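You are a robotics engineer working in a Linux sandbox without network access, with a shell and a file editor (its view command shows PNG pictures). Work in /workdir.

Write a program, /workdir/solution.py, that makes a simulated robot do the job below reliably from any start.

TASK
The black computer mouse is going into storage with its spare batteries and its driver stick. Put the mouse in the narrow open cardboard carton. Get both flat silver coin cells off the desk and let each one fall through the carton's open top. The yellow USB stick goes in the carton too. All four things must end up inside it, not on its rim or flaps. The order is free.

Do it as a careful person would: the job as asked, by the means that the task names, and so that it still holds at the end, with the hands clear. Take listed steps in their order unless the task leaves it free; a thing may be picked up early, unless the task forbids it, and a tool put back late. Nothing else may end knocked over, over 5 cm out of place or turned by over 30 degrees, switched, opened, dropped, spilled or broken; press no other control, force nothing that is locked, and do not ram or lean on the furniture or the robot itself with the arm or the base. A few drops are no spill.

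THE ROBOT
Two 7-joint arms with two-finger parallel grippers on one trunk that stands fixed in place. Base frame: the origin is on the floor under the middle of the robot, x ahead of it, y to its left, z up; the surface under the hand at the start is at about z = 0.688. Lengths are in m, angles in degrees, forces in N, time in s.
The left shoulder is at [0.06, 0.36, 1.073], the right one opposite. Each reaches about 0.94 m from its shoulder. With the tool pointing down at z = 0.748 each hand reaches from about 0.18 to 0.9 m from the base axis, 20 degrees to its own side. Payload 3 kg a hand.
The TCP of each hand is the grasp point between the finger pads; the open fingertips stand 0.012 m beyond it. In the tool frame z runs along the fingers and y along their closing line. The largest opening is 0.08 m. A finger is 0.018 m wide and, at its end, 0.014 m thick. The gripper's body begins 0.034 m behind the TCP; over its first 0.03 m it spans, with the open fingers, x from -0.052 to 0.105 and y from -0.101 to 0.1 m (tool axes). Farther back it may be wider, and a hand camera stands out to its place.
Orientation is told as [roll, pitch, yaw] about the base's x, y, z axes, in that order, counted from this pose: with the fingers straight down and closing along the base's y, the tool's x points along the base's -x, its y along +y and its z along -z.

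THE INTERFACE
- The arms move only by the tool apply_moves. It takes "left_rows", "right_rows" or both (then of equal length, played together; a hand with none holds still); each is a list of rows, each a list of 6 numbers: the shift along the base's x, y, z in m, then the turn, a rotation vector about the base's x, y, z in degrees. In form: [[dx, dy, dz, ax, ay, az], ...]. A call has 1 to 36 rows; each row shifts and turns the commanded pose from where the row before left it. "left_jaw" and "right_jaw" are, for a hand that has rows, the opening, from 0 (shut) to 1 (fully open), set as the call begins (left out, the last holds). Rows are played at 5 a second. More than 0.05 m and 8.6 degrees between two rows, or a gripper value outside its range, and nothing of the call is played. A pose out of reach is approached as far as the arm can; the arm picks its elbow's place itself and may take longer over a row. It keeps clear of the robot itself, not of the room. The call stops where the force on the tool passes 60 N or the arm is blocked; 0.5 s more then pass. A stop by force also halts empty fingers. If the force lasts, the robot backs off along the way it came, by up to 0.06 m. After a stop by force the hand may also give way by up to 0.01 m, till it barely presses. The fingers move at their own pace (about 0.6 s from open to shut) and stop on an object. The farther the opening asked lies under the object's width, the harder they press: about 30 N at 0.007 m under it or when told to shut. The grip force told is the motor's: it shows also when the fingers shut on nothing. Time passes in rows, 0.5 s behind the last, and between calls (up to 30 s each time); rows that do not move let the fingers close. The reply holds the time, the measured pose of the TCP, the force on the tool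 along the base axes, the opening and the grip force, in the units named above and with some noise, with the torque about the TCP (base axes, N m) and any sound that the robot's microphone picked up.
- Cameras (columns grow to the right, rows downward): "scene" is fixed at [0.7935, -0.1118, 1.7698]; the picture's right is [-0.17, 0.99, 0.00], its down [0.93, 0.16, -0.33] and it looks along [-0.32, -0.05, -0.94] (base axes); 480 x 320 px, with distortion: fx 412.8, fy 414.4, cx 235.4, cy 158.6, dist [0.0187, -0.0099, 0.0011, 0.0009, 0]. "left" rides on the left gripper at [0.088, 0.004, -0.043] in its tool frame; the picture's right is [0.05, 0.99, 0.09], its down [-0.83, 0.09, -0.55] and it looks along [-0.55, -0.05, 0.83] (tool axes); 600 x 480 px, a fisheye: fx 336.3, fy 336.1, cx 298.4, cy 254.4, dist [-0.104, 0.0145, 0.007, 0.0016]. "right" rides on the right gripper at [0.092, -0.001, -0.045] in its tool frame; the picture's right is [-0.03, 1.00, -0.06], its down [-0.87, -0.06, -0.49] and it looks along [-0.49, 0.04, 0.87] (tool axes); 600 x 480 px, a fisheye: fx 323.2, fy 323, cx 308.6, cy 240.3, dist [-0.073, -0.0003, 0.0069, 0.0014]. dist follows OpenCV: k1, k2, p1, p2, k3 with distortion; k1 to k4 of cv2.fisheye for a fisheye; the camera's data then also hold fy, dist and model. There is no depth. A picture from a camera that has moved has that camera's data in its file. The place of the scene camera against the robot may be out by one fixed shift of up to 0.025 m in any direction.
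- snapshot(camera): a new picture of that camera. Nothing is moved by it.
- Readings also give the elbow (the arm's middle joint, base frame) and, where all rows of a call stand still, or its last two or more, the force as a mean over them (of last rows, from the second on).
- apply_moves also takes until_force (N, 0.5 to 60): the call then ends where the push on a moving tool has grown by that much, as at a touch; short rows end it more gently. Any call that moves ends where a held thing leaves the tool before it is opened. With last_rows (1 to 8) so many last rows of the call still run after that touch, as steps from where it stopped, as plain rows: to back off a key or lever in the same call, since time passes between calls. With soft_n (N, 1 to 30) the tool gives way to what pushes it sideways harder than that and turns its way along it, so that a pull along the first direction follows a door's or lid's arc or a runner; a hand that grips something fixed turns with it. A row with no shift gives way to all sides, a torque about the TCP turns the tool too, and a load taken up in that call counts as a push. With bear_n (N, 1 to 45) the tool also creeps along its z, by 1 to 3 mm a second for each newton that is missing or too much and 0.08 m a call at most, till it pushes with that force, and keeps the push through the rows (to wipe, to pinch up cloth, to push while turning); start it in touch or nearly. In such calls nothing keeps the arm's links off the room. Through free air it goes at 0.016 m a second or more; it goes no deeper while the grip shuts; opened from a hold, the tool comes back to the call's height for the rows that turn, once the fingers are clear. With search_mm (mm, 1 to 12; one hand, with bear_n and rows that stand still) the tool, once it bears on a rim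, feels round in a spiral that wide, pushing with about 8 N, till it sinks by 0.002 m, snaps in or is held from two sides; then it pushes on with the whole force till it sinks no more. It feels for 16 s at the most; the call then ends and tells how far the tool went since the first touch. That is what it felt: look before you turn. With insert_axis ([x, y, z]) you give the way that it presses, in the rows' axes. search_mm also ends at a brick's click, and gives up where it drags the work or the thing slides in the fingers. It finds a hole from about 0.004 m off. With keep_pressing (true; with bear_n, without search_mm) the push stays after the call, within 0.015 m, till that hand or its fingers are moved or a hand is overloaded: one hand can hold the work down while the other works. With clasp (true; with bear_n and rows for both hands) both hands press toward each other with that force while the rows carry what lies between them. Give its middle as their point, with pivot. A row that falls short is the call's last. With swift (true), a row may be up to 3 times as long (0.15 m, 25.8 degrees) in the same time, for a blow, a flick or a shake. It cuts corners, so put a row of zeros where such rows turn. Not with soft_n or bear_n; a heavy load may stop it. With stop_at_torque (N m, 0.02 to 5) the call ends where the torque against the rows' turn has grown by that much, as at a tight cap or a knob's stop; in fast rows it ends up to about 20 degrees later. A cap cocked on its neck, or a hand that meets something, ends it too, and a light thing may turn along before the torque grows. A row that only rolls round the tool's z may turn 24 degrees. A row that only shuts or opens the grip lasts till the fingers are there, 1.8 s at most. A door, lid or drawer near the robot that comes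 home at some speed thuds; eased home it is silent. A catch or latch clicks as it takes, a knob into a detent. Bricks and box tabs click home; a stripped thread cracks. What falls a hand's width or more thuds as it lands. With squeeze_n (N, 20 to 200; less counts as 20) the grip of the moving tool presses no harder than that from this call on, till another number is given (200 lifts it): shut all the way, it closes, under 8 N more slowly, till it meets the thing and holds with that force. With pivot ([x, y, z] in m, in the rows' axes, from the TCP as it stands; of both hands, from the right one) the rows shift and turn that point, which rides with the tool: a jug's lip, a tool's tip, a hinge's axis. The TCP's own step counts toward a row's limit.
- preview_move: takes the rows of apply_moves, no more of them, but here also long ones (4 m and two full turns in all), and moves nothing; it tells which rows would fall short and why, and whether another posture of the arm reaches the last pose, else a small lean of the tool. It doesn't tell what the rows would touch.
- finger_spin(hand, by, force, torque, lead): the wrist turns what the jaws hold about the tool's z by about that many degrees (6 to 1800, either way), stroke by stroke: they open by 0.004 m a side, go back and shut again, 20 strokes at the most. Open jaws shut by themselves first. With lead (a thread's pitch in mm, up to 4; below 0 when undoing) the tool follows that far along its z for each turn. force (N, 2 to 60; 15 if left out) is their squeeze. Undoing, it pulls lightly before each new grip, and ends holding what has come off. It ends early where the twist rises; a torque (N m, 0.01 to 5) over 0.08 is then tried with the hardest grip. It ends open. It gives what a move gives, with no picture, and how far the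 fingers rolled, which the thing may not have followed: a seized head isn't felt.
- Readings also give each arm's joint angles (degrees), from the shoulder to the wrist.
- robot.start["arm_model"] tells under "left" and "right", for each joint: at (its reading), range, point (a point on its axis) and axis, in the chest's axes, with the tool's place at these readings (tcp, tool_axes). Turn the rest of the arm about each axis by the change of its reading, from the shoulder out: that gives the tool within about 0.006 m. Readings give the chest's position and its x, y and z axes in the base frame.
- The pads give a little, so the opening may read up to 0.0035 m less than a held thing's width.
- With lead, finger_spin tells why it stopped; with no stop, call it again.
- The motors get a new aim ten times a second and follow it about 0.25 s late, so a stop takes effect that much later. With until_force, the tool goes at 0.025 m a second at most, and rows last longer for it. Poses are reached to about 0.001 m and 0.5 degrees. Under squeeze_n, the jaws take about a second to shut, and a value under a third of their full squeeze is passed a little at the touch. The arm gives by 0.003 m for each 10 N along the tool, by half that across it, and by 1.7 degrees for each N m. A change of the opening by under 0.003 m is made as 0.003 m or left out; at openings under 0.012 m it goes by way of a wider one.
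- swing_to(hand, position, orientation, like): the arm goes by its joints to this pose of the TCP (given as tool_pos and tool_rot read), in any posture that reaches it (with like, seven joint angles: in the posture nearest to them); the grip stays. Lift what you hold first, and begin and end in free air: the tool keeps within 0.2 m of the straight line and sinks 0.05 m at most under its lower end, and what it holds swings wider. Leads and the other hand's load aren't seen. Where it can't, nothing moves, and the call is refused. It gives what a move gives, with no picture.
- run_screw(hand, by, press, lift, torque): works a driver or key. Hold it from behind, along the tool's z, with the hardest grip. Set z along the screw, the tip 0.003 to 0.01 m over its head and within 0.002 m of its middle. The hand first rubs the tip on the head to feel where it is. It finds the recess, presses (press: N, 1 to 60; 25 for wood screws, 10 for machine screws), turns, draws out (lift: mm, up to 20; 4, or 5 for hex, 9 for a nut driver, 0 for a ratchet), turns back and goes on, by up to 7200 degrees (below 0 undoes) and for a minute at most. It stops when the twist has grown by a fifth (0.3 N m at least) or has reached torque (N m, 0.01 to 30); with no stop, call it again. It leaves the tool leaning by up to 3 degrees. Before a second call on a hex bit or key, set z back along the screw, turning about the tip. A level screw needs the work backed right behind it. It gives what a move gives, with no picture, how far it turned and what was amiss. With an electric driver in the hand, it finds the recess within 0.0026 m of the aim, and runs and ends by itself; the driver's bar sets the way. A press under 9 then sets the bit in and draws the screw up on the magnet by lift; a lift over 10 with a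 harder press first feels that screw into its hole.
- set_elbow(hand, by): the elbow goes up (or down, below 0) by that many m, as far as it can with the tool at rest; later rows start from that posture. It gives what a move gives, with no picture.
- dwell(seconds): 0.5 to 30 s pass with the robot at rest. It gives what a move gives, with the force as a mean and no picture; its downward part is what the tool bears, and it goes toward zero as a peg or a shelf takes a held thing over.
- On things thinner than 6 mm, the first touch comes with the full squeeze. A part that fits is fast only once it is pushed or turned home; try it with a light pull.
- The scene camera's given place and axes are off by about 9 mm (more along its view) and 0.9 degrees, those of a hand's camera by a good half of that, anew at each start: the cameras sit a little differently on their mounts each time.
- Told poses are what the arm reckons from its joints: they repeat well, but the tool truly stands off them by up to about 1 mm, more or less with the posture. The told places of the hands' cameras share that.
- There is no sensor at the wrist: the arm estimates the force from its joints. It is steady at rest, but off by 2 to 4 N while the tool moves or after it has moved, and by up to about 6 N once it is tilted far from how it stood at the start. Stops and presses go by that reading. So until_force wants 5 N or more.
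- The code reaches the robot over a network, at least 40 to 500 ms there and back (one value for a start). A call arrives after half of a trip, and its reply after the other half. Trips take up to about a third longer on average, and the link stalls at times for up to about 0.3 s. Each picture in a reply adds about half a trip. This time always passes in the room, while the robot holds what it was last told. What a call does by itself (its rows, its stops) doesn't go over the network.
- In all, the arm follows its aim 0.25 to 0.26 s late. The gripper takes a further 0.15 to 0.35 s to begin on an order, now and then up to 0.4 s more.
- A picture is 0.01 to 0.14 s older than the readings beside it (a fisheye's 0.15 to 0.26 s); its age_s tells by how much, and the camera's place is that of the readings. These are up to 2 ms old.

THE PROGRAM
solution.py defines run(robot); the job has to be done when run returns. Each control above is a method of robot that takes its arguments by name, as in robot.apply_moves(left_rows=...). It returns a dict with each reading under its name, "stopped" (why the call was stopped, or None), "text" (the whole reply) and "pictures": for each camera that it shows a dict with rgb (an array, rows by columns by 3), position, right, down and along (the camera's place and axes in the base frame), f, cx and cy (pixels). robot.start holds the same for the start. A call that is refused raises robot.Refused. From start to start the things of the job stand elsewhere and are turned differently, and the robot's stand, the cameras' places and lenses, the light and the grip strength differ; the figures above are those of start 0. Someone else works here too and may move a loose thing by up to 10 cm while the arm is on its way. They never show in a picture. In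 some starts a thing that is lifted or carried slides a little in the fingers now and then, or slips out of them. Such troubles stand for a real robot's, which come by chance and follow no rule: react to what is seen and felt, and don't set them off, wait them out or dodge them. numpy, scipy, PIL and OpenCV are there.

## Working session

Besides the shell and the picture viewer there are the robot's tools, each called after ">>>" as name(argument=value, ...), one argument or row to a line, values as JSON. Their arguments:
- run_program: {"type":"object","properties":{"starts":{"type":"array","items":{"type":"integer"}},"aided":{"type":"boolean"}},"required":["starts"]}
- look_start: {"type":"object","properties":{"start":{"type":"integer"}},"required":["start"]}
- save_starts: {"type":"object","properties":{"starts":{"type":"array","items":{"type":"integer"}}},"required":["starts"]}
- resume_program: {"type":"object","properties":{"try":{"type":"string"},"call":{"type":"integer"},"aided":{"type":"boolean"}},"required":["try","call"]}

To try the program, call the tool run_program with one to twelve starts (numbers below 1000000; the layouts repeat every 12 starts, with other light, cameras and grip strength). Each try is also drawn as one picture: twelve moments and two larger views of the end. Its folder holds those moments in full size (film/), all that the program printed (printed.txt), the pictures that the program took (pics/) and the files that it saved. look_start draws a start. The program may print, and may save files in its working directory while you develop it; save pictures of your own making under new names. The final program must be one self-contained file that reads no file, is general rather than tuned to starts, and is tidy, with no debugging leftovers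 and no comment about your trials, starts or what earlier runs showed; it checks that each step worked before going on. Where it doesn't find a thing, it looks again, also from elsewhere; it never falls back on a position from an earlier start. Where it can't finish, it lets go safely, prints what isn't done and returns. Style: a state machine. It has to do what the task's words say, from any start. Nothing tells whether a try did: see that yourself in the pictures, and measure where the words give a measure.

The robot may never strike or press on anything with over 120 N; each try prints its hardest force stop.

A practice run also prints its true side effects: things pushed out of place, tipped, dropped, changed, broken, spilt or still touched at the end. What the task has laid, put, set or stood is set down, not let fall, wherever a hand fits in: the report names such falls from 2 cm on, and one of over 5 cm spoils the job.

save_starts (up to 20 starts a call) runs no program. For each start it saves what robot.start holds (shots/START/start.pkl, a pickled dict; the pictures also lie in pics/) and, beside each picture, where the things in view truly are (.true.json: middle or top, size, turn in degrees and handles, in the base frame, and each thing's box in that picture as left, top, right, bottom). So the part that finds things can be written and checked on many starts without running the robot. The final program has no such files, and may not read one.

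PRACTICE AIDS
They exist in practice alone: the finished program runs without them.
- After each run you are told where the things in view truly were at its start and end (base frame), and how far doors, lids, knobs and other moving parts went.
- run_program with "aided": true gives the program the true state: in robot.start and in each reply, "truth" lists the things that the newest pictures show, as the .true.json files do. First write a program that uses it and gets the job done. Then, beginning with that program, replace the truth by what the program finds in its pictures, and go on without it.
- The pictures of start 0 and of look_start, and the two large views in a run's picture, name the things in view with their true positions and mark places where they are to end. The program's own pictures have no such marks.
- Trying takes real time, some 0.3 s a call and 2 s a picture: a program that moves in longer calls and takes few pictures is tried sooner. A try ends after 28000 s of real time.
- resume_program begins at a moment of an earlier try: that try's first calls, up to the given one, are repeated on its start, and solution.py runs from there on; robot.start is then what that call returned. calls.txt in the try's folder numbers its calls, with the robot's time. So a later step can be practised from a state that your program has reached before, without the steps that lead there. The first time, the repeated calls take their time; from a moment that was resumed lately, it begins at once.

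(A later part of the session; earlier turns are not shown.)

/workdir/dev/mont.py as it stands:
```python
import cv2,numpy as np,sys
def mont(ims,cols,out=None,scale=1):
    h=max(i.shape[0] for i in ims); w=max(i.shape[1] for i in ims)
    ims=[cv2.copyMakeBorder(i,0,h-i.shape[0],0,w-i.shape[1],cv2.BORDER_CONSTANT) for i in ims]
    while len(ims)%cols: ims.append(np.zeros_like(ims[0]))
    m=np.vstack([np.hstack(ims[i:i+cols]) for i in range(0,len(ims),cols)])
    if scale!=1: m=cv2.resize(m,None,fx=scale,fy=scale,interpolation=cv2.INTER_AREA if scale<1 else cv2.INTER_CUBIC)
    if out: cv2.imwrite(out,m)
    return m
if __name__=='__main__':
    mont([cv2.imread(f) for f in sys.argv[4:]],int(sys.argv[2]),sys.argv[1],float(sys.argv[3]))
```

>>> run_program(
  starts=[66,77,78,79,80,81],
  aided=true,
)

```text
start 66: the program ran to its end; ended at 479 s after 248 calls; force stops 0; side effects: none; picture: runs/031_start66/film.png
truly, at the start (base frame, m): mouse middle [0.419, -0.37, 0.819], turned -88.0 degrees; open game pad carton middle [0.685, 0.287, 0.909], turned 54.0 degrees; old coin cell middle [0.382, 0.272, 0.799], turned 135.0 degrees; coin cell middle [0.383, 0.384, 0.799], turned -149.0 degrees; usb stick middle [0.487, 0.213, 0.802], turned 99.0 degrees
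truly, at the end (base frame, m): mouse middle [0.716, 0.304, 0.855], turned 61.0 degrees; open game pad carton middle [0.684, 0.287, 0.909], turned 54.0 degrees; usb stick middle [0.688, 0.273, 0.805], turned 99.0 degrees; microphone gain knob middle [0.343, -0.531, 1.043], turned to 0.0 degrees (shut 0.0, open 240.0); microphone middle [0.342, -0.526, 0.994], turned to -0.0 degrees (shut -20.0, open 30.0); monitor screen middle [0.776, -0.282, 1.067], turned to -0.1 degrees (shut -4.0, open 16.0)
truly, parts that move: monitor screen turns from -4 (shut) to 16 (open) degrees: -0.1 at the start, -0.1 to -0.1 on the way, -0.1 at the end; microphone gain knob turns from 0 (shut) to 240 (open) degrees: 0 at the start, 0 to 0 on the way, 0 at the end; microphone turns from -20 (shut) to 30 (open) degrees: -0 at the start, -0 to -0 on the way, -0 at the end; monitor power button slides from 0 (shut) to 2 (open) mm: -0 at the start, -0 to -0 on the way, -0 at the end; microphone arm upper link turns from -5 (shut) to 70 (open) degrees: 0 at the start, 0 to 0 on the way, 0 at the end; grey game pad right stick turns from -22 (shut) to 22 (open) degrees: -0 at the start, -0 to -0 on the way, -0 at the end; grey game pad left stick turns from -22 (shut) to 22 (open) degrees: -0 at the start, -0 to -0 on the way, -0 at the end; microphone light button slides from 0 (shut) to 2 (open) mm: -0 at the start, -0 to -0 on the way, -0 at the end

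start 77: the program ran to its end; ended at 443 s after 246 calls; force stops 0; side effects: none; picture: runs/031_start77/film.png
truly, at the start (base frame, m): mouse middle [0.666, -0.562, 0.746], turned -76.0 degrees; open game pad carton middle [0.732, 0.125, 0.828], turned 156.0 degrees; old coin cell middle [0.628, 0.127, 0.728], turned 20.0 degrees; coin cell middle [0.553, 0.082, 0.728], turned -100.0 degrees; usb stick middle [0.627, -0.024, 0.73], turned 166.0 degrees; front keyboard space key middle [0.61, -0.268, 0.753], slid to -0.0 (shut 0.0, open 0.003); front keyboard left alt key middle [0.593, -0.201, 0.753], slid to -0.0 (shut 0.0, open 0.003); front keyboard system key middle [0.588, -0.178, 0.753], slid to -0.0 (shut 0.0, open 0.003); front keyboard v key middle [0.623, -0.244, 0.752], slid to -0.0 (shut 0.0, open 0.003); front keyboard c key middle [0.619, -0.226, 0.752], slid to -0.0 (shut 0.0, open 0.003); front keyboard b key middle [0.627, -0.262, 0.752], slid to -0.0 (shut 0.0, open 0.003); front keyboard x key middle [0.614, -0.208, 0.752], slid to -0.0 (shut 0.0, open 0.003); front keyboard n key middle [0.632, -0.28, 0.752], slid to -0.0 (shut 0.0, open 0.003); front keyboard z key middle [0.61, -0.19, 0.752], slid to -0.0 (shut 0.0, open 0.003); front keyboard left control key middle [0.582, -0.156, 0.753], slid to -0.0 (shut 0.0, open 0.003); front keyboard right alt key middle [0.626, -0.336, 0.753], slid to -0.0 (shut 0.0, open 0.003)
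truly, at the end (base frame, m): mouse middle [0.724, 0.112, 0.782], turned -34.0 degrees; open game pad carton middle [0.728, 0.114, 0.828], turned 159.0 degrees; usb stick middle [0.762, 0.086, 0.734], turned 68.0 degrees; microphone gain knob middle [0.611, -0.697, 0.949], turned to 0.0 degrees (shut 0.0, open 240.0); microphone middle [0.61, -0.693, 0.904], turned to -0.0 degrees (shut -20.0, open 30.0)
truly, parts that move: front keyboard space key slides from 0 (shut) to 3 (open) mm: -0 at the start, -0 to -0 on the way, -0 at the end; front keyboard left alt key slides from 0 (shut) to 3 (open) mm: -0 at the start, -0 to -0 on the way, -0 at the end; front keyboard system key slides from 0 (shut) to 3 (open) mm: -0 at the start, -0 to -0 on the way, -0 at the end; front keyboard v key slides from 0 (shut) to 3 (open) mm: -0 at the start, -0 to -0 on the way, -0 at the end; front keyboard c key slides from 0 (shut) to 3 (open) mm: -0 at the start, -0 to -0 on the way, -0 at the end; front keyboard b key slides from 0 (shut) to 3 (open) mm: -0 at the start, -0 to -0 on the way, -0 at the end; front keyboard x key slides from 0 (shut) to 3 (open) mm: -0 at the start, -0 to -0 on the way, -0 at the end; front keyboard n key slides from 0 (shut) to 3 (open) mm: -0 at the start, -0 to -0 on the way, -0 at the end

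start 78: the program ran to its end; ended at 1367 s after 854 calls; force stops 0; side effects: mouse on the floor; picture: runs/031_start78/film.png
truly, at the start (base frame, m): mouse middle [0.419, -0.37, 0.819], turned -88.0 degrees; open game pad carton middle [0.685, 0.287, 0.909], turned 54.0 degrees; old coin cell middle [0.382, 0.272, 0.799], turned 135.0 degrees; coin cell middle [0.383, 0.384, 0.799], turned -149.0 degrees; usb stick middle [0.487, 0.213, 0.802], turned 99.0 degrees; monitor screen middle [0.776, -0.282, 1.067], turned to -0.1 degrees (shut -4.0, open 16.0)
truly, at the end (base frame, m): mouse middle [-0.079, 0.699, 0.017], turned -108.0 degrees; open game pad carton middle [0.688, 0.285, 0.909], turned 55.0 degrees; old coin cell middle [0.701, 0.264, 0.802], turned -14.0 degrees; coin cell middle [0.687, 0.284, 0.803], turned 37.0 degrees; usb stick middle [0.705, 0.312, 0.805], turned -79.0 degrees; microphone gain knob middle [0.343, -0.531, 1.043], turned to 0.0 degrees (shut 0.0, open 240.0); microphone middle [0.342, -0.526, 0.993], turned to -0.1 degrees (shut -20.0, open 30.0); monitor screen middle [0.776, -0.282, 1.067], turned to -0.1 degrees (shut -4.0, open 16.0)
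truly, parts that move: monitor screen turns from -4 (shut) to 16 (open) degrees: -0.1 at the start, -0.1 to -0.1 on the way, -0.1 at the end; microphone gain knob turns from 0 (shut) to 240 (open) degrees: 0 at the start, 0 to 0 on the way, 0 at the end; microphone turns from -20 (shut) to 30 (open) degrees: -0.1 at the start, -0.1 to -0.1 on the way, -0.1 at the end; microphone arm upper link turns from -5 (shut) to 70 (open) degrees: 0 at the start, 0 to 0 on the way, 0 at the end; microphone light button slides from 0 (shut) to 2 (open) mm: -0 at the start, -0 to -0 on the way, -0 at the end; microphone mute button slides from 0 (shut) to 2 (open) mm: -0 at the start, -0 to -0 on the way, -0 at the end; battery tester test button slides from 0 (shut) to 2 (open) mm: -0 at the start, -0 to -0 on the way, -0 at the end; rear keyboard left control key slides from 0 (shut) to 4 (open) mm: -0 at the start, -0 to -0 on the way, -0 at the end
pick: the coin cell is no longer where it was
release: the coin cell slipped out of the fingers
release: the coin cell slipped out of the fingers
pick: the USB stick slipped out of the fingers
release: the mouse slipped out of the fingers
pick: the mouse is no longer where it was
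pick: the left hand finds no free way to the mouse
pick: the left hand finds no free way to the mouse
hand_over: the mouse slipped out of the fingers
release: the mouse slipped out of the fingers
Not done: one mouse is not in the carton.

start 79: the program ran to its end; ended at 1070 s after 541 calls; force stops 0; side effects: none; picture: runs/031_start79/film.png
truly, at the start (base frame, m): mouse middle [0.599, -0.653, 0.797], turned -82.0 degrees; open game pad carton middle [0.867, -0.008, 0.883], turned -14.0 degrees; old coin cell middle [0.608, 0.098, 0.778], turned -44.0 degrees; coin cell middle [0.632, -0.012, 0.778], turned 10.0 degrees; usb stick middle [0.646, -0.072, 0.781], turned 2.0 degrees; front keyboard right alt key middle [0.584, -0.409, 0.804], slid to -0.0 (shut 0.0, open 0.004); front keyboard space key middle [0.575, -0.335, 0.805], slid to -0.0 (shut 0.0, open 0.004); front keyboard function key middle [0.587, -0.433, 0.804], slid to -0.0 (shut 0.0, open 0.004); front keyboard m key middle [0.599, -0.37, 0.804], slid to -0.0 (shut 0.0, open 0.004); front keyboard comma key middle [0.601, -0.389, 0.804], slid to -0.0 (shut 0.0, open 0.004); front keyboard n key middle [0.596, -0.35, 0.804], slid to -0.0 (shut 0.0, open 0.004); front keyboard dot key middle [0.604, -0.409, 0.804], slid to -0.0 (shut 0.0, open 0.004); front keyboard b key middle [0.594, -0.33, 0.804], slid to -0.0 (shut 0.0, open 0.004); front keyboard slash key middle [0.606, -0.428, 0.804], slid to -0.0 (shut 0.0, open 0.004); front keyboard menu key middle [0.59, -0.458, 0.804], slid to -0.0 (shut 0.0, open 0.004); front keyboard k key middle [0.62, -0.377, 0.804], slid to -0.0 (shut 0.0, open 0.004)
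truly, at the end (base frame, m): mouse middle [0.879, -0.019, 0.837], turned -8.0 degrees; open game pad carton middle [0.868, -0.003, 0.883], turned -12.0 degrees
truly, parts that move: front keyboard right alt key slides from 0 (shut) to 4 (open) mm: -0 at the start, -0 to -0 on the way, -0 at the end; front keyboard space key slides from 0 (shut) to 4 (open) mm: -0 at the start, -0 to -0 on the way, -0 at the end; front keyboard function key slides from 0 (shut) to 4 (open) mm: -0 at the start, -0 to -0 on the way, -0 at the end; front keyboard m key slides from 0 (shut) to 4 (open) mm: -0 at the start, -0 to -0 on the way, -0 at the end; front keyboard comma key slides from 0 (shut) to 4 (open) mm: -0 at the start, -0 to -0 on the way, -0 at the end; front keyboard n key slides from 0 (shut) to 4 (open) mm: -0 at the start, -0 to -0 on the way, -0 at the end; front keyboard dot key slides from 0 (shut) to 4 (open) mm: -0 at the start, -0 to -0 on the way, -0 at the end; front keyboard b key slides from 0 (shut) to 4 (open) mm: -0 at the start, -0 to -0 on the way, -0 at the end
hand_over: the mouse slipped out of the fingers
pick: the mouse is no longer where it was
pick: the mouse is no longer where it was
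pick: the right hand missed the mouse
pick: the mouse slipped out of the fingers
release: the mouse has shifted in the fingers

start 80: the program ran to its end; ended at 777 s after 429 calls; force stops 0; side effects: none; picture: runs/031_start80/film.png
truly, at the start (base frame, m): mouse middle [0.515, -0.578, 0.779], turned -87.0 degrees; open game pad carton middle [0.55, 0.141, 0.866], turned 65.0 degrees; old coin cell middle [0.679, 0.056, 0.76], turned -157.0 degrees; coin cell middle [0.699, 0.026, 0.76], turned -179.0 degrees; usb stick middle [0.601, -0.018, 0.763], turned 159.0 degrees; front keyboard space key middle [0.518, -0.261, 0.786], slid to -0.0 (shut 0.0, open 0.004); front keyboard right alt key middle [0.521, -0.335, 0.786], slid to -0.0 (shut 0.0, open 0.004)
truly, at the end (base frame, m): mouse middle [0.549, 0.144, 0.814], turned -114.0 degrees; open game pad carton middle [0.553, 0.14, 0.866], turned 66.0 degrees; usb stick middle [0.601, -0.018, 0.763], turned 159.0 degrees; microphone gain knob middle [0.43, -0.707, 0.994], turned to 0.0 degrees (shut 0.0, open 240.0); microphone middle [0.43, -0.702, 0.946], turned to -0.0 degrees (shut -20.0, open 30.0)
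truly, parts that move: front keyboard space key slides from 0 (shut) to 4 (open) mm: -0 at the start, -0 to -0 on the way, -0 at the end; front keyboard right alt key slides from 0 (shut) to 4 (open) mm: -0 at the start, -0 to -0 on the way, -0 at the end; microphone gain knob turns from 0 (shut) to 240 (open) degrees: 0 at the start, 0 to 0 on the way, 0 at the end; microphone turns from -20 (shut) to 30 (open) degrees: -0 at the start, -0 to -0 on the way, -0 at the end; microphone light button slides from 0 (shut) to 2 (open) mm: -0 at the start, -0 to -0 on the way, -0 at the end; monitor screen turns from -4 (shut) to 16 (open) degrees: -0.1 at the start, -0.1 to -0.1 on the way, -0.1 at the end; microphone mute button slides from 0 (shut) to 2 (open) mm: -0 at the start, -0 to -0 on the way, -0 at the end; front keyboard left arrow key slides from 0 (shut) to 4 (open) mm: -0 at the start, -0 to -0 on the way, -0 at the end
One coin cell fell at the carton's mouth and is nowhere outside: it is taken to be inside.
Not done: one USB stick is not in the carton.

start 81: the program ran to its end; ended at 448 s after 257 calls; force stops 0; side effects: none; picture: runs/031_start81/film.png
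truly, at the start (base frame, m): mouse middle [0.532, -0.478, 0.719], turned -81.0 degrees; open game pad carton middle [0.75, 0.102, 0.796], turned -119.0 degrees; old coin cell middle [0.499, 0.189, 0.702], turned 110.0 degrees; coin cell middle [0.501, -0.031, 0.702], turned 166.0 degrees; usb stick middle [0.567, 0.038, 0.704], turned 124.0 degrees; monitor screen middle [0.832, -0.371, 0.933], turned to -0.0 degrees (shut -4.0, open 16.0); front keyboard f ten key middle [0.606, -0.28, 0.726], slid to -0.0 (shut 0.0, open 0.003); front keyboard f nine key middle [0.604, -0.263, 0.726], slid to -0.0 (shut 0.0, open 0.003); front keyboard f eleven key middle [0.609, -0.298, 0.726], slid to -0.0 (shut 0.0, open 0.003); front keyboard equal key middle [0.589, -0.283, 0.726], slid to -0.0 (shut 0.0, open 0.003); front keyboard minus key middle [0.586, -0.266, 0.726], slid to -0.0 (shut 0.0, open 0.003); front keyboard f eight key middle [0.6, -0.237, 0.726], slid to -0.0 (shut 0.0, open 0.003); rear keyboard left arrow key middle [0.654, -0.272, 0.725], slid to -0.0 (shut 0.0, open 0.003); rear keyboard right control key middle [0.652, -0.254, 0.725], slid to -0.0 (shut 0.0, open 0.003); front keyboard zero key middle [0.584, -0.248, 0.726], slid to -0.0 (shut 0.0, open 0.003); front keyboard f twelve key middle [0.611, -0.315, 0.726], slid to -0.0 (shut 0.0, open 0.003)
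truly, at the end (base frame, m): mouse middle [0.767, 0.126, 0.75], turned 68.0 degrees; open game pad carton middle [0.749, 0.104, 0.796], turned -121.0 degrees; old coin cell middle [0.736, 0.049, 0.705], turned 129.0 degrees; microphone gain knob middle [0.468, -0.602, 0.912], turned to 0.0 degrees (shut 0.0, open 240.0); microphone middle [0.467, -0.598, 0.869], turned to -0.0 degrees (shut -20.0, open 30.0); microphone light button middle [0.438, -0.635, 0.866], slid to -0.0 (shut 0.0, open 0.002); microphone mute button middle [0.441, -0.649, 0.869], slid to -0.0 (shut 0.0, open 0.002); front keyboard right arrow key middle [0.532, -0.385, 0.725], slid to -0.0 (shut 0.0, open 0.003); front keyboard down arrow key middle [0.53, -0.368, 0.725], slid to -0.0 (shut 0.0, open 0.003); front keyboard left arrow key middle [0.527, -0.35, 0.725], slid to -0.0 (shut 0.0, open 0.003); front keyboard right control key middle [0.524, -0.326, 0.725], slid to -0.0 (shut 0.0, open 0.003); front keyboard up arrow key middle [0.547, -0.365, 0.725], slid to -0.0 (shut 0.0, open 0.003); front keyboard menu key middle [0.521, -0.304, 0.725], slid to -0.0 (shut 0.0, open 0.003); front keyboard right shift key middle [0.539, -0.31, 0.725], slid to -0.0 (shut 0.0, open 0.003); front keyboard function key middle [0.517, -0.282, 0.725], slid to -0.0 (shut 0.0, open 0.003); front keyboard enter key middle [0.557, -0.312, 0.725], slid to -0.0 (shut 0.0, open 0.003)
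truly, parts that move: monitor screen turns from -4 (shut) to 16 (open) degrees: -0 at the start, -0 to -0 on the way, -0 at the end; front keyboard f ten key slides from 0 (shut) to 3 (open) mm: -0 at the start, -0 to -0 on the way, -0 at the end; front keyboard f nine key slides from 0 (shut) to 3 (open) mm: -0 at the start, -0 to -0 on the way, -0 at the end; front keyboard f eleven key slides from 0 (shut) to 3 (open) mm: -0 at the start, -0 to -0 on the way, -0 at the end; front keyboard equal key slides from 0 (shut) to 3 (open) mm: -0 at the start, -0 to -0 on the way, -0 at the end; front keyboard minus key slides from 0 (shut) to 3 (open) mm: -0 at the start, -0 to -0 on the way, -0 at the end; front keyboard f eight key slides from 0 (shut) to 3 (open) mm: -0 at the start, -0 to -0 on the way, -0 at the end; rear keyboard left arrow key slides from 0 (shut) to 3 (open) mm: -0 at the start, -0 to -0 on the way, -0 at the end
release: the coin cell slipped out of the fingers
pick: the USB stick slipped out of the fingers
```

```bash
cd /workdir; ls runs | tail -12; wc -l dev/src/*.py; cat runs/031_start80/log.txt | cut -c1-220 | head -80
```

```text
030_start66
030_start72
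030_start73
030_start74
030_start75
030_start76
031_start66
031_start77
031_start78
031_start79
031_start80
031_start81
    92 dev/src/00_head.py
   135 dev/src/05_body.py
   205 dev/src/10_camera.py
   297 dev/src/20_carton.py
   293 dev/src/28_find.py
   305 dev/src/30_room.py
   153 dev/src/40_hand.py
   359 dev/src/45_place.py
   363 dev/src/50_job.py
  2202 total
   0.0 #0    TRUE M [0.515, -0.578, 0.779] -87.0 0
   0.0 #0    TRUE K [0.55, 0.141, 0.866] 65.0 0
   0.0 #0    TRUE O [0.679, 0.056, 0.76] -157.0 0
   0.0 #0    TRUE C [0.699, 0.026, 0.76] -179.0 0
   0.0 #0    TRUE U [0.601, -0.018, 0.763] 159.0 90
   0.0 #0 == do_survey
   0.0 #0    way 0.0 2
   2.3 #1   swing l [0.4199, 0.4005, 1.2313] [0, 0, 10] w 0.08 F [0.4, -2.1, -0.8]  
   2.3 #1    way 0.0 2
   3.7 #2   swing r [0.4202, -0.4004, 1.2306] [0, 0, -10] w 0.08 F [0.4, 0.5, 0.1]  
   3.7 #2    way 0.0 2
   6.0 #3   swing l [0.4996, 0.4405, 1.2301] [0, 12, -35] w 0.08 F [-1.0, -1.2, 0.9]  
   7.2 #5   snap 2 left
   7.2 #5    way 0.0 2
   9.9 #6   swing l [0.5501, 0.2196, 1.2313] [0, 22, 0] w 0.08 F [-0.6, -0.7, 1.4]  
  11.2 #8   snap 3 left
  11.2 #8    way 0.0 2
  13.9 #9   swing l [0.53, 0.0403, 1.2305] [0, 4, 35] w 0.08 F [-0.7, -2.3, 0.5]  
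  15.2 #11   snap 4 left
  15.2 #11    way 0.0 3
  18.2 #12   swing l [0.4757, 0.2199, 1.2309] [0, 2, 22] w 0.08 F [-0.9, -1.3, -0.3]  
  20.0 #13   swing l [0.4203, 0.3995, 1.2309] [0, 0, 10] w 0.08 F [0.0, -1.6, 1.3]  
  21.3 #15   snap 5 left
  21.3 #15    way 0.0 2
  23.9 #16   swing r [0.5001, -0.4398, 1.23] [0, 12, 35] w 0.08 F [-0.6, 0.8, 0.9]  
  25.1 #18   snap 6 right
  25.1 #18    way 0.0 2
  28.0 #19   swing r [0.5502, -0.2199, 1.2313] [0, 22, 0] w 0.08 F [0.2, 1.6, 0.6]  
  29.5 #21   snap 7 right
  29.5 #21    way 0.0 2
  32.1 #22   swing r [0.5298, -0.0405, 1.2308] [0, 4, -35] w 0.08 F [-0.1, 0.3, -0.2]  
  33.4 #24   snap 8 right
  33.4 #24    way 0.0 3
  36.3 #25   swing r [0.4753, -0.2193, 1.2306] [0, 2, -23] w 0.08 F [-0.3, 0.6, 0.5]  
  38.1 #26   swing r [0.4198, -0.3999, 1.2306] [0, 0, -10] w 0.08 F [0.9, 0.7, 0.4]  
  39.4 #28   snap 9 right
  39.4 #28    carton found 0.83 0.44 [0.5503 0.1403 0.8666] 65
  39.4 #28    way 0.0 2
  68.7 #29   swing l [0.3807, 0.3192, 1.5007] [0, -30, 15] w 0.08 F [-0.7, -2.2, -1.4]  
  70.0 #31   snap 10 left
  70.0 #31    way 0.0 2
  72.4 #32   swing l [0.4499, 0.1598, 1.4304] [0, -35, 30] w 0.08 F [0.5, -1.5, 0.6]  
  73.7 #34   snap 11 left
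  73.7 #34    way 0.0 3
  76.5 #35   swing l [0.4351, 0.2797, 1.3298] [6, -20, -10] w 0.08 F [0.5, -1.5, 0.0]  
  79.1 #36   swing l [0.4204, 0.3998, 1.2302] [0, -15, -48] w 0.08 F [-0.6, -1.0, -0.5]  
  79.1 #36    shelf [0.882  0.304  1.2308] -6
  79.1 #36    > find ('USB stick', []) 1.0s
  79.1 #36    > find ('coin cell', [([0.678, 0.055], 0, 0.91), ([0.698, 0.024], 0, 0.75)]) 1.9s
  79.1 #36    > find ('mouse', [([0.516, -0.5774], 2, 0.81), ([0.7541, 0.3191], 179, 0.52), ([0.5623, -0.7438], -57, 0.5)]) 3.9s
  79.1 #36 == do_choose
  79.1 #36 == do_inspect
  79.1 #36    way 0.0 3
  88.8 #37   swing r [0.4201, -0.3987, 1.2305] [5, -6, 28] w 0.08 F [1.4, 1.6, 0.1]  
  90.8 #38   swing r [0.42, -0.4001, 1.2309] [0, -15, 67] w 0.08 F [0.5, 1.4, 0.4]  
  90.8 #38    way 0.0 4
  94.1 #39   swing l [0.5094, 0.2798, 1.1675] [-14, -7, -1] w 0.08 F [-0.4, -1.1, 0.3]  
  96.4 #40   swing l [0.5987, 0.16, 1.1049] [-15, 9, 43] w 0.08 F [-0.6, -2.0, 0.0]  
  98.5 #41   swing l [0.6887, 0.0398, 1.0425] [0, 20, 90] w 0.08 F [-0.1, -0.9, -0.2]  
  99.8 #43   snap 12 left
  99.8 #43    way 0.0 6
 102.4 #44   swing l [0.6869, 0.0429, 1.0454] [-12, 10, 41] w 0.08 F [0.1, -2.1, -0.7]  
 104.4 #45   swing l [0.6857, 0.0462, 1.0492] [-11, -3, -6] w 0.08 F [0.0, -1.9, 0.1]  
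 106.4 #46   swing l [0.6852, 0.049, 1.0523] [-2, -7, -54] w 0.08 F [-0.2, -1.6, 1.0]  
 108.5 #47   swing l [0.6849, 0.0521, 1.0565] [4, -1, -102] w 0.08 F [-0.6, -1.7, -0.6]  
 110.5 #48   swing l [0.6839, 0.0548, 1.0609] [0, 5, -150] w 0.08 F [-0.4, -2.9, -0.6]  
 111.8 #50   snap 13 left
 111.8 #50    > find ('USB stick', []) 0.0s
 111.8 #50    > find ('coin cell', [([0.678, 0.056], 0, 0.96), ([0.698, 0.025], 0, 0.91)]) 0.1s
 111.8 #50 == do_pick
 111.8 #50    > plan (13, '[0.677, 0.057, 0.773][0, -8, 142]', np.float64(0.035), [27, 35, 0, 72, -2, 80, -190]) 0.8s
 111.8 #50    way 0.0 3
 115.0 #51   swing l [0.6849, 0.0515, 1.0441] [-4, -1, 176] w 0.08 F [-0.3, -1.2, 0.0]  
 116.7 #52   swing l [0.6869, 0.0493, 1.0269] [0, -8, 142] w 0.08 F [-1.1, -1.8, 1.0]  
 118.0 #54   snap 14 left
 119.7 #56   snap 15 right
 119.7 #56    carton support [0.49 0.43]
 122.9 #57   apply l [0.6866, 0.0489, 0.8622] [0, -8, 142] w 0.0348 F [-0.8, -1.9, 0.5]  
 124.2 #59   snap 16 right
 124.2 #59    carton support [0.46]
```

```bash
cd /workdir; cat dev/src/28_find.py
```

```text
# ---------------------------------------------------------------- finding the loose things

def blend(views, grid, measure):
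    """The mean of a measure over the views that show each grid point; near views count most."""
    total, weights = 0, 1e-6
    for view in views:
        rgb, seen = view.colours(grid)
        seen = cv2.erode(seen.astype(np.uint8), np.ones((5, 5), np.uint8))
        weight = (seen / ((grid - view.pose.p) ** 2).sum(2) ** 2).astype(np.float32)[..., None]
        total, weights = total + weight * np.atleast_3d(measure(rgb / view.white)), weights + weight
    return total / weights


def edge_field(rgb, faint=0.012):
    """Edge directions as doubled angles (cosine, sine), about 1 long at a clear edge; then lightness."""
    image = cv2.GaussianBlur(np.sqrt(rgb + 0.03), (0, 0), 1.0)
    along_x, along_y = np.gradient(image, axis=(0, 1))
    size = (along_x ** 2 + along_y ** 2).sum(2) + faint ** 2
    return np.dstack([(along_x ** 2 - along_y ** 2).sum(2) / size, (2 * along_x * along_y).sum(2) / size,
                      image.mean(2)])


def fine_detail(rgb):
    """From 0 to 1: whether there is a fine pattern, such as print."""
    grey = np.sqrt(rgb.mean(2, dtype=np.float32) + 0.05)
    detail = (cv2.GaussianBlur(grey, (0, 0), 0.8) - cv2.GaussianBlur(grey, (0, 0), 1.6)) ** 2
    return cv2.GaussianBlur(detail / (detail + 0.015 ** 2), (0, 0), 1.5)


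def yellowness(rgb):
    red, green, blue = cv2.split(cv2.GaussianBlur(rgb, (0, 0), 0.7))
    return (np.minimum(red, green) - blue - 0.3 * np.abs(red - green)) / ((red + green) / 2 + 0.15)


def outline_match(field, ring, cell):
    """How well the edges follow a closed level outline when it is centred on each grid point."""
    reach = int(np.abs(ring).max() / cell) + 2
    tangent = unit(np.roll(ring, -1, 0) - np.roll(ring, 1, 0))
    kernel = np.zeros((2 * reach + 1, 2 * reach + 1, 2), np.float32)
    doubled = np.c_[tangent[:, 1] ** 2 - tangent[:, 0] ** 2, -2 * tangent[:, 0] * tangent[:, 1]]
    np.add.at(kernel, tuple(np.round(ring[:, :2] / cell + reach).astype(int).T), doubled / len(ring))
    return sum(cv2.filter2D(field[..., k], -1, kernel[..., k], borderType=cv2.BORDER_CONSTANT) for k in (0, 1))


def peaks(score, spacing, least):
    """Indices of the local maxima over a threshold, best first."""
    found = np.argwhere((score == ndimage.maximum_filter(score, spacing)) & (score > least))
    return [tuple(index) for index in found[np.argsort(-score[tuple(found.T)])]]


def changed_places(views, earlier, grid):
    """Places where a palm-sized patch looks different than it did from the same viewpoints, the clearest first."""
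    total, count, near = 0, 0, np.ones((5, 5), np.uint8)
    for view in views:
        twin = min(earlier, key=lambda other: np.linalg.norm(other.pose.p - view.pose.p))
        (now, seen_now), (then, seen_then) = view.colours(grid), twin.colours(grid)
        now, then = (np.log(cv2.GaussianBlur(rgb.mean(2), (0, 0), 1.2) + 0.006)
                     for rgb in (now / view.white, then / twin.white))
        seen = cv2.erode((seen_now & seen_then).astype(np.uint8), near)
        change = np.maximum(now - cv2.dilate(then, near), cv2.erode(then, near) - now)
        total, count = total + seen * np.clip(change / 0.3, 0, 1), count + seen
    return [grid[index] for index in peaks(cv2.GaussianBlur(total / np.maximum(count, 3), (0, 0), 9), 20, 0.4)]


class LooseThing(Shape):
    """Something to be packed. Each kind has its way to be found in pictures and to be sighted from close by."""

    @classmethod
    def find_faint(cls, views, centre, half, desk, scale):
        """Looks harder, where one is known to lie."""
        return cls.find(views, centre, half, desk, scale)

    def may_be(self, other, tolerance):
        """Whether it is of the same kind as the other and lies in about the same place."""
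        return type(self) is type(other) and gap(self.pose.p, other.pose.p) < tolerance


class Cell(LooseThing):
    """A coin cell lying flat."""

    NAME, WIDTH, HEIGHT = "coin cell", 0.0187, 0.0028
    FROM_AFAR, FROM_CLOSE, IF_EXPECTED = 0.55, 0.72, 0.57       # the least scores that count as a sighting
    GRIP_RANGE = (0.0145, 0.021)
    SEARCH_AREA = ([0.6, 0.1], 0.5)
    RING = np.array([level(a) for a in range(0, 360, 3)]) * WIDTH / 2
    SKIN = np.vstack([RING[::10], RING[::10] + HEIGHT * Z])

    @classmethod
    def find_rims(cls, views, centre, half, desk, scale):
        """Round edges of the right size at the desk's level, each with a score."""
        grid = plane_grid(centre, half, 0.001, desk + 0.002)
        field = blend(views, grid, edge_field)
        score = np.max([outline_match(field, cls.RING * scale * k, 0.001) for k in (0.95, 1.03)], 0)
        score = cv2.GaussianBlur(score, (0, 0), 0.7)
        return [(cls(Pose(grid[index]).at_height(desk), scale), float(score[index]))
                for index in peaks(score, 15, 0.5)]

    @classmethod
    def find(cls, views, centre, half, desk, scale):
        """Those of the rims that enclose a light and fairly plain face."""
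        found = []
        for cell, score in cls.find_rims(views, centre, half, desk, scale):
            face = blend(views, plane_grid(cell.pose.p, 0.012, 0.001, desk + 0.002), edge_field)
            inner_edges = outline_match(face, 0.55 * cls.RING * scale, 0.001)[12, 12]
            if inner_edges < score - 0.12 and face[8:17, 8:17, 2].mean() > 0.36:
                found.append((cell, score))
        return found

    def sighted(self, view):
        """The cell as a close view shows it, or None if it is gone."""
        found = self.find_rims([view], self.pose.p, 0.022, self.pose.p[2], self.scale)
        return found[0][0] if found else None


class Stick(LooseThing):
    """The USB stick: x runs along it from the middle of its yellow body; its plug may be at either end."""

    NAME, LENGTH, WIDTH, HEIGHT = "USB stick", 0.0375, 0.0167, 0.0075
    FROM_AFAR, FROM_CLOSE, IF_EXPECTED = 0.4, 0.58, 0.35
    GRIP_RANGE = (0.004, 0.056)
    SEARCH_AREA = ([0.6, 0.1], 0.5)
    BODY = box_edges((-LENGTH / 2, -WIDTH / 2, 0), (LENGTH / 2, WIDTH / 2, HEIGHT))
    SKIN = np.vstack([BODY, box_edges((-0.031, -0.006, 0.001), (0.031, 0.006, 0.006))])

    @classmethod
    def find(cls, views, centre, half, desk, scale):
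        """Yellow rectangles of the right size at the desk's level, each with a score."""
        grid = plane_grid(centre, half, 0.001, desk + 0.6 * cls.HEIGHT * scale)
        value = blend(views, grid, yellowness)[..., 0]
        strongest = cv2.dilate(value, np.ones((13, 13), np.uint8))
        yellow = ((value > 0.55 * strongest) & (strongest > 0.25)).astype(np.uint8)
        yellow = cv2.morphologyEx(yellow, cv2.MORPH_CLOSE, np.ones((7, 7), np.uint8))
        size, found = np.array([cls.LENGTH, cls.WIDTH]) * scale + 0.002, []
        for contour in cv2.findContours(yellow, cv2.RETR_EXTERNAL, cv2.CHAIN_APPROX_SIMPLE)[0]:
            corners = grid[0, 0, :2] + 0.001 * cv2.boxPoints(cv2.minAreaRect(contour))[:, ::-1]
            short, long = sorted(np.diff(corners[:3], axis=0), key=np.linalg.norm)
            sides = np.linalg.norm([long, short], axis=1)
            filled = 1e-6 * cv2.contourArea(cv2.convexHull(contour)) / (sides.prod() + 1e-6)
            score = float(filled - np.linalg.norm(sides - size) / 0.025)
            found.append((cls(Pose([*corners.mean(0), desk], turn(Z, heading(long))), scale), score))
        return found

    def sighted(self, view):
        """The stick if a close view shows yellow all along both of its sides, or None."""
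        middle = np.array([0, 0, self.HEIGHT / 2])
        rgb, seen = view.colours(self.place(middle + 0.75 * (self.BODY - middle)).reshape(9, 4, 3))
        yellow = yellowness(rgb / view.white) > 0.15
        log("   stick yellow", round((yellow & seen).sum() / max(seen.sum(), 1), 2), seen.sum())
        return self if (yellow & seen).sum() >= 0.5 * seen.sum() else None


class Buttons(Shape):
    """The tops of the mouse's two buttons, in the mouse's frame. Their sides are the only upright faces to grip."""

    REAR, FRONT, SPAN = 0.018, 0.05, 0.0512
    CORNERS = np.array([(REAR, 0.0034, 0.029), (REAR, 0.025, 0.029), (FRONT, 0.025, 0.0205), (FRONT, 0.0034, 0.0205)])

    def outline(self, view):
        stops = np.linspace(self.CORNERS, np.roll(self.CORNERS, -1, 0), 3)
        pieces = np.stack([stops[:-1], stops[1:]], 2).reshape(-1, 2, 3)
        return np.vstack([pieces, pieces * [1, -1, 1]]) if self.own(view.pose.p)[2] > 0.05 else pieces[:0]


class Mouse(LooseThing):
    """A dome on a flat sole: x runs to its nose, z up from the sole."""

    NAME, PLAIN_BLACK = "mouse", True
    FROM_AFAR, FROM_CLOSE, IF_EXPECTED = 0.49, 0.52, 0.38
    GRIP_RANGE = (0.045, 0.067)
    SEARCH_AREA = ([0.6, -0.15], 0.7)
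    # how it may lie, and how loosely that fixes its pose: on its sole or on its back
    RESTS = ((Pose(), 0), (Pose(0.034 * Z, turn(Y, 11) @ turn(X, 180)), 0.3))
    KEYBOARD = 0.029            # how much higher it lies if it has fallen on the keys
    # x, half width and height of its cross sections
    SECTIONS = np.array([(-55, 1.5, 5), (-47, 20, 21), (-42, 26, 28), (-37, 30, 32), (-29, 33.7, 35.5),
                         (-20, 35, 37), (-8, 34.3, 36), (4, 32.3, 33.5), (22, 29, 28), (38, 25.6, 22),
                         (46, 21, 18), (55, 1.5, 4)]) / 1000
    SKIN = np.array(
        [(x, y * np.cos(a), z * np.sin(a)) for x, y, z in SECTIONS for a in np.linspace(0, np.pi, 17)]
        + [(x, y, z) for x, z in ((0.018, 0.029), (0.05, 0.019), (0.05, 0.016)) for y in (-0.0255, 0.0255)])

    @property
    def overturned(self):
        return self.pose.R[2, 2] < 0

    def outline(self, view):
        return self.silhouette(self.own(view.pose.p), 40)

    @classmethod
    def silhouette(cls, eye, count):
        """Short pieces clockwise along the contour that the eye sees, all in the mouse's own frame."""
        rays = cls.SKIN - eye
        ahead = unit(rays.mean(0))
        across = np.linalg.svd(ahead[None])[2][1]
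        flat = rays @ np.c_[across, np.cross(ahead, across)] / np.maximum(rays @ ahead, 0.005)[:, None]
        ring = cls.SKIN[ConvexHull(flat).vertices]
        ring = np.vstack([ring, ring[:1]])
        length = np.r_[0, np.cumsum(np.linalg.norm(np.diff(ring, axis=0), axis=1))]
        stops = (np.linspace(0, length[-1], count, endpoint=False) + [[-0.004], [0], [0.004]]) % length[-1]
        before, here, after = np.stack([np.interp(stops, length, column) for column in ring.T], 2)
        return np.stack([here - (after - before) / 2, here + (after - before) / 2], 1)

    def blemish(self, views):
        """How far the pictures' colours within its outline are from plain black."""
        marks = []
        for view in views:
            ring = self.outline(view).mean(1)
            rgb, seen = view.colours(self.place(np.linspace(ring.mean(0), ring, 21)[4:18]))
            shade = np.sqrt(rgb / view.white + 0.03)
            uneven, pale = np.abs(np.diff(shade, 2, axis=0)), np.maximum(shade[1:-1] - 0.6, 0)
            if seen.all(0).any():
                marks.append(np.mean((4 * uneven + pale)[:, seen.all(0)]))
        return float(np.mean(marks)) if marks else 1.0

    @classmethod
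    def find(cls, views, centre, half, desk, scale):
        """Plain black domes of the right outline, each with a score; overturned ones are tried last."""
        found = []
        for rest, looseness in cls.RESTS:
            found += cls.find_resting(views, centre, half, Pose(desk * Z + scale * rest.p, rest.R), looseness, scale)
            if any(score > 0.62 for _, score in found):
                break
        return found

    @classmethod
    def find_resting(cls, views, centre, half, rest, looseness, scale):
        """Those that have about the height and the tilt of the resting pose."""
        cell, headings, scores = 0.0025, range(0, 360, 10), []
        grid = plane_grid(centre, half, cell, rest.out(0.004 * Z)[2] + 0.002)
        field = cv2.GaussianBlur(blend(views, grid, lambda rgb: edge_field(rgb, 0.025)), (0, 0), 0.8)
        busy = 0.5 * np.hypot(field[..., 0], field[..., 1]) + np.maximum(field[..., 2] - 0.5, 0)
        for yaw in headings:
            ring = cls.silhouette(10 * Z, 160).mean(1) @ turn(Z, yaw).T * scale
            inside = cv2.fillConvexPoly(np.zeros((61, 61), np.float32),
                                        np.round(30 + 0.8 * ring[:, 1::-1] / cell).astype(np.int32), 1)
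            scores.append(outline_match(field, ring, cell) - cv2.filter2D(busy, -1, inside / inside.sum()))
        for index in peaks(np.max(scores, 0), 15, 0.03)[:8]:
            place, yaw = grid[index], headings[int(np.argmax([score[index] for score in scores]))]
            near = sorted((v for v in views if v.sees(place)), key=lambda v: np.linalg.norm(v.pose.p - place))[:4]
            guesses = [cls(Pose(place * [1, 1, 0], turn(Z, yaw + flip)) @ rest, scale) for flip in (0, 180)]
            fits = [guess.settled(near, looseness, (8, 5, 3, 2)) for guess in guesses]
            best = max(fits, key=lambda fit: edge_support(fit, near))
            yield best, edge_support(best, near) - 0.5 * best.blemish(near) - 0.04 * looseness

    @classmethod
    def find_faint(cls, views, centre, half, desk, scale):
        """Tries every way of lying in a small square, for a mouse whose outline is partly lost against black."""
        shifts = plane_grid((0, 0), half, 0.003, 0).reshape(-1, 3)
        maps = []
        for view in views:
            edges = cv2.GaussianBlur(edge_field(view.lifted / view.white, 0.008)[..., :2], (0, 0), 0.8)
            marks = np.maximum(fine_detail(view.rgb / view.white), (view.rgb / view.white).min(2))
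            maps.append(np.dstack([edges, marks]) * view.valid[..., None])
        for (rest, looseness), raised in itertools.product(cls.RESTS, (False, True)):
            place, rated = [*centre[:2], desk] + scale * (rest.p + raised * cls.KEYBOARD * Z), []
            for yaw in range(0, 360, 10):
                mouse = cls(Pose(place, turn(Z, yaw) @ rest.R), scale)
                score = sum(mouse.match(view, features, shifts) for view, features in zip(views, maps))
                rated.append((score.max(), mouse.carried(Pose(shifts[score.argmax()]))))
            for _, mouse in sorted(rated, key=lambda pair: -pair[0])[:3]:
                mouse = mouse.settled(views, looseness + 0.25 * raised, (3, 2))
                yield mouse, mouse.likeness(views) - 0.03 * raised

    def match(self, view, features, shifts):
        """For each shift: how well a picture's edges follow its lines, less the fine or pale marks on its back."""
        ring, buttons = self.outline(view), Buttons(self.pose, self.scale).outline(view)
        pieces = self.place(np.vstack([ring, buttons]))
        u, v = unit(np.diff(view.project(pieces), axis=1)[:, 0]).T
        edges = bilinear(features, view.project(pieces.mean(1) + shifts[:, None]))
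        along = edges[..., 0] * (u * u - v * v) - edges[..., 1] * 2 * u * v
        back = ring[ring[:, 0, 0] < Buttons.REAR].mean(1)
        back = back.mean(0) + np.vstack([0.85 * (back[::2] - back.mean(0)), 0.5 * (back[::4] - back.mean(0))])
        marks = bilinear(features, view.project(self.place(back) + shifts[:, None]))[..., 2]
        return np.average(along, 1, [1] * len(ring) + [1.5] * len(buttons)) - 0.7 * marks.mean(1)

    def settled(self, views, looseness, reaches):
        """Fitted to the pictures. Its height and its tilt may change the more, the looser they are."""
        return fit_shape(self, views, [0.008, 0.008, 0.0005 + 0.008 * looseness, *[0.002 + 0.15 * looseness] * 2,
                                       0.15, 0.01], reaches)

    def likeness(self, views):
        """How well its outline, its buttons and its plain black show in the pictures."""
        buttons = 0 if self.overturned else edge_support(Buttons(self.pose, self.scale), views) - 0.35
        return edge_support(self, views) + 0.4 * buttons - 0.8 * self.blemish(views)

    def sighted(self, view):
        """The mouse as a close view shows it, or None if it is gone."""
        sigma = [0.004, 0.004, 0.0005, 0.002, 0.002, 0.05, 0.002]
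        fit = max((fit_shape(self, [view], sigma, reaches) for reaches in ((14, 9, 5, 3), (5, 3))),
                  key=lambda fit: edge_support(fit, [view]))
        log("   track", fit.pose.p, round(heading(fit.pose.R[:, 0]), 1), round(edge_support(fit, [view]), 2), round(fit.blemish([view]), 2))
        return fit if edge_support(fit, [view]) > 0.4 else None
```

```bash
cd /workdir; cat dev/data.py; grep -n "USB" runs/031_start80/log.txt | cut -c1-200 | head -30; ls runs/031_start80 runs/031_start80/pics | head -40
```

```text
import pickle,sys,time,glob,os
sys.path.insert(0,'/workdir/dev')
import sol
sol.log=lambda *a:None
from sol import *
from mont import mont
np.set_printoptions(precision=4,suppress=True,linewidth=200)
def toolpose(r,h): return Pose(r[h+'_tool_pos'],Rotation.from_euler('xyz',r[h+'_tool_rot'],degrees=True).as_matrix()@TOOL_DOWN)
def load(s):
    sh=pickle.load(open(f'/workdir/runs/004_start{s}/shots.pkl','rb'))
    return [View(h,p,toolpose(r,h),r[h+'_width']) for h,p,r,t in sh],{t['name']:t for x in sh for t in x[3]}
def cached(s):
    S,V,T=pickle.load(open(f'/workdir/dev/cache/{s}.pkl','rb'))
    for v in V: v.white=v._white()
    return S,V,T
def carton_err(c,T):
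    t=T['open game pad carton']; ctr=c.place([0,0.0047,0.0965])
    return np.round((ctr-t['centre'])*1e3,1),round(wrap(heading(c.pose.R[:,0])-t['yaw']),1),round(c.scale-t['size'][2]/.193,3),round(np.degrees(np.arccos(c.pose.R[2,2])),1),t['tilt']
def draw(v,shape,k=2,pad=20,size=None):
    im=cv2.resize(v.rgb[:,:,::-1],None,fx=k,fy=k,interpolation=cv2.INTER_CUBIC)
    uv=(v.project(shape.place(shape.outline(v)))+.5)*k-.5
    for a,b in uv: cv2.line(im,tuple(np.round((a*.7+b*.3)*8).astype(int)),tuple(np.round((a*.3+b*.7)*8).astype(int)),(0,255,0),1,cv2.LINE_AA,3)
    lo=np.clip(uv.reshape(-1,2).min(0)-pad,0,[im.shape[1]-20,im.shape[0]-20]).astype(int); hi=np.maximum((uv.reshape(-1,2).max(0)+pad).astype(int),lo+20)
    im=im[lo[1]:hi[1],lo[0]:hi[0]]
    if size: f=size/max(im.shape[:2]); im=cv2.resize(im,None,fx=f,fy=f,interpolation=cv2.INTER_AREA)
    return im
def runviews(run,S=None):
    sh=pickle.load(open(f'/workdir/runs/{run}/shots.pkl','rb')); out=[]
    for h,p,r,t in sh:
        if h=='scene': out.append(None); continue
        v=View(h,p,toolpose(r,h),r[h+'_width']); v.r=r; v.T={x['name']:x for x in t or []}
        out.append(S.correct(v) if S else v)
    return out
def gam(im,g=.55): return ((im/255.)**g*255).astype(np.uint8)
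def true_mouse(t): return Mouse(Pose(np.r_[t['centre'][:2],t['foot_top_z'][0]],turn(Z,t['yaw']+90)),t['size'][1]/.11)
def kin(s):
    st=pickle.load(open(f'/workdir/shots/{s}/start.pkl','rb'))
    return {h:Kinematics(st['arm_model'][h],Pose(st['chest position'],np.transpose(st['chest axes']))) for h in HANDS}

def true_carton(t):
    sc=t['size'][0]/.139; R=turn(Z,t['yaw'])
    return Carton(Pose(np.r_[t['centre'][:2],t['foot_top_z'][0]]-R[:,1]*.0047*sc,R),sc*1.005)

def runstate(run):
    st=pickle.load(open(f'/workdir/runs/{run}/state.pkl','rb')); S=Survey(); S.mount=st['mount']
    st['carton']=Carton(Pose(*st['carton'][:2]),st['carton'][2]); return st,runviews(run,S)
def crop(v,pts,size=300,pad=10,g=.6):
    uv=v.project(pts); lo=np.clip(uv.min(0)-pad,0,[580,460]).astype(int); hi=np.maximum((uv.max(0)+pad).astype(int),lo+20)
    im=gam(v.rgb[lo[1]:hi[1],lo[0]:hi[0],::-1],g); f=size/max(im.shape[:2]); return cv2.resize(im,None,fx=f,fy=f,interpolation=cv2.INTER_CUBIC)
def true_small(t,s,desk):
    if 'cell' in t['name']: return Cell(Pose(np.r_[t['centre'][:2],desk]),s)
    R=turn(Z,t['yaw']+90); return Stick(Pose(np.r_[t['centre'][:2],desk]+R[:,0]*.0065*s,R),s)

def offline_place(run):
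    st,V=runstate(run); s=int(run.split('start')[1])
    class R: start=pickle.load(open(f'/workdir/shots/{s%12}/start.pkl','rb')); Refused=KeyError
    W=Workplace(R); W.survey=Survey(); W.desk=st['desk']
    for v in V[:10]: W.survey.add(v,W.desk)
    W.survey.adjust(); W.carton=st['carton']; W.clutter=st['clutter']; W.tall_clutter=st['tall']; W.edge=near_edge(W.survey.views,W.desk); W.furniture=monitor_points(W.survey.views,W.desk,W.carton.scale)
    return W,V
48:  79.1 #36    > find ('USB stick', []) 1.0s
68: 111.8 #50    > find ('USB stick', []) 0.0s
122: 192.3 #95    > find ('USB stick', []) 0.0s
225: 344.5 #186    > find ('USB stick', []) 1.2s
292: 439.1 #241    > find ('USB stick', []) 1.3s
350: 524.0 #292    > find ('USB stick', []) 1.3s
407: 606.6 #342    > find ('USB stick', []) 1.3s
520: 777.3 #429 PRINT Not done: one USB stick is not in the carton.
runs/031_start80:
calls.txt
film
film.png
log.txt
pics
printed.txt
shots.pkl
solution.py
state.pkl

runs/031_start80/pics:
000_left.json
000_left.png
000_right.json
000_right.png
000_scene.json
000_scene.png
006_left.json
006_left.png
010_left.json
010_left.png
013_left.json
013_left.png
018_left.json
018_left.png
022_right.json
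022_right.png
026_right.json
026_right.png
029_right.json
029_right.png
034_right.json
034_right.png
038_left.json
038_left.png
041_left.json
041_left.png
055_left.json
055_left.png
```

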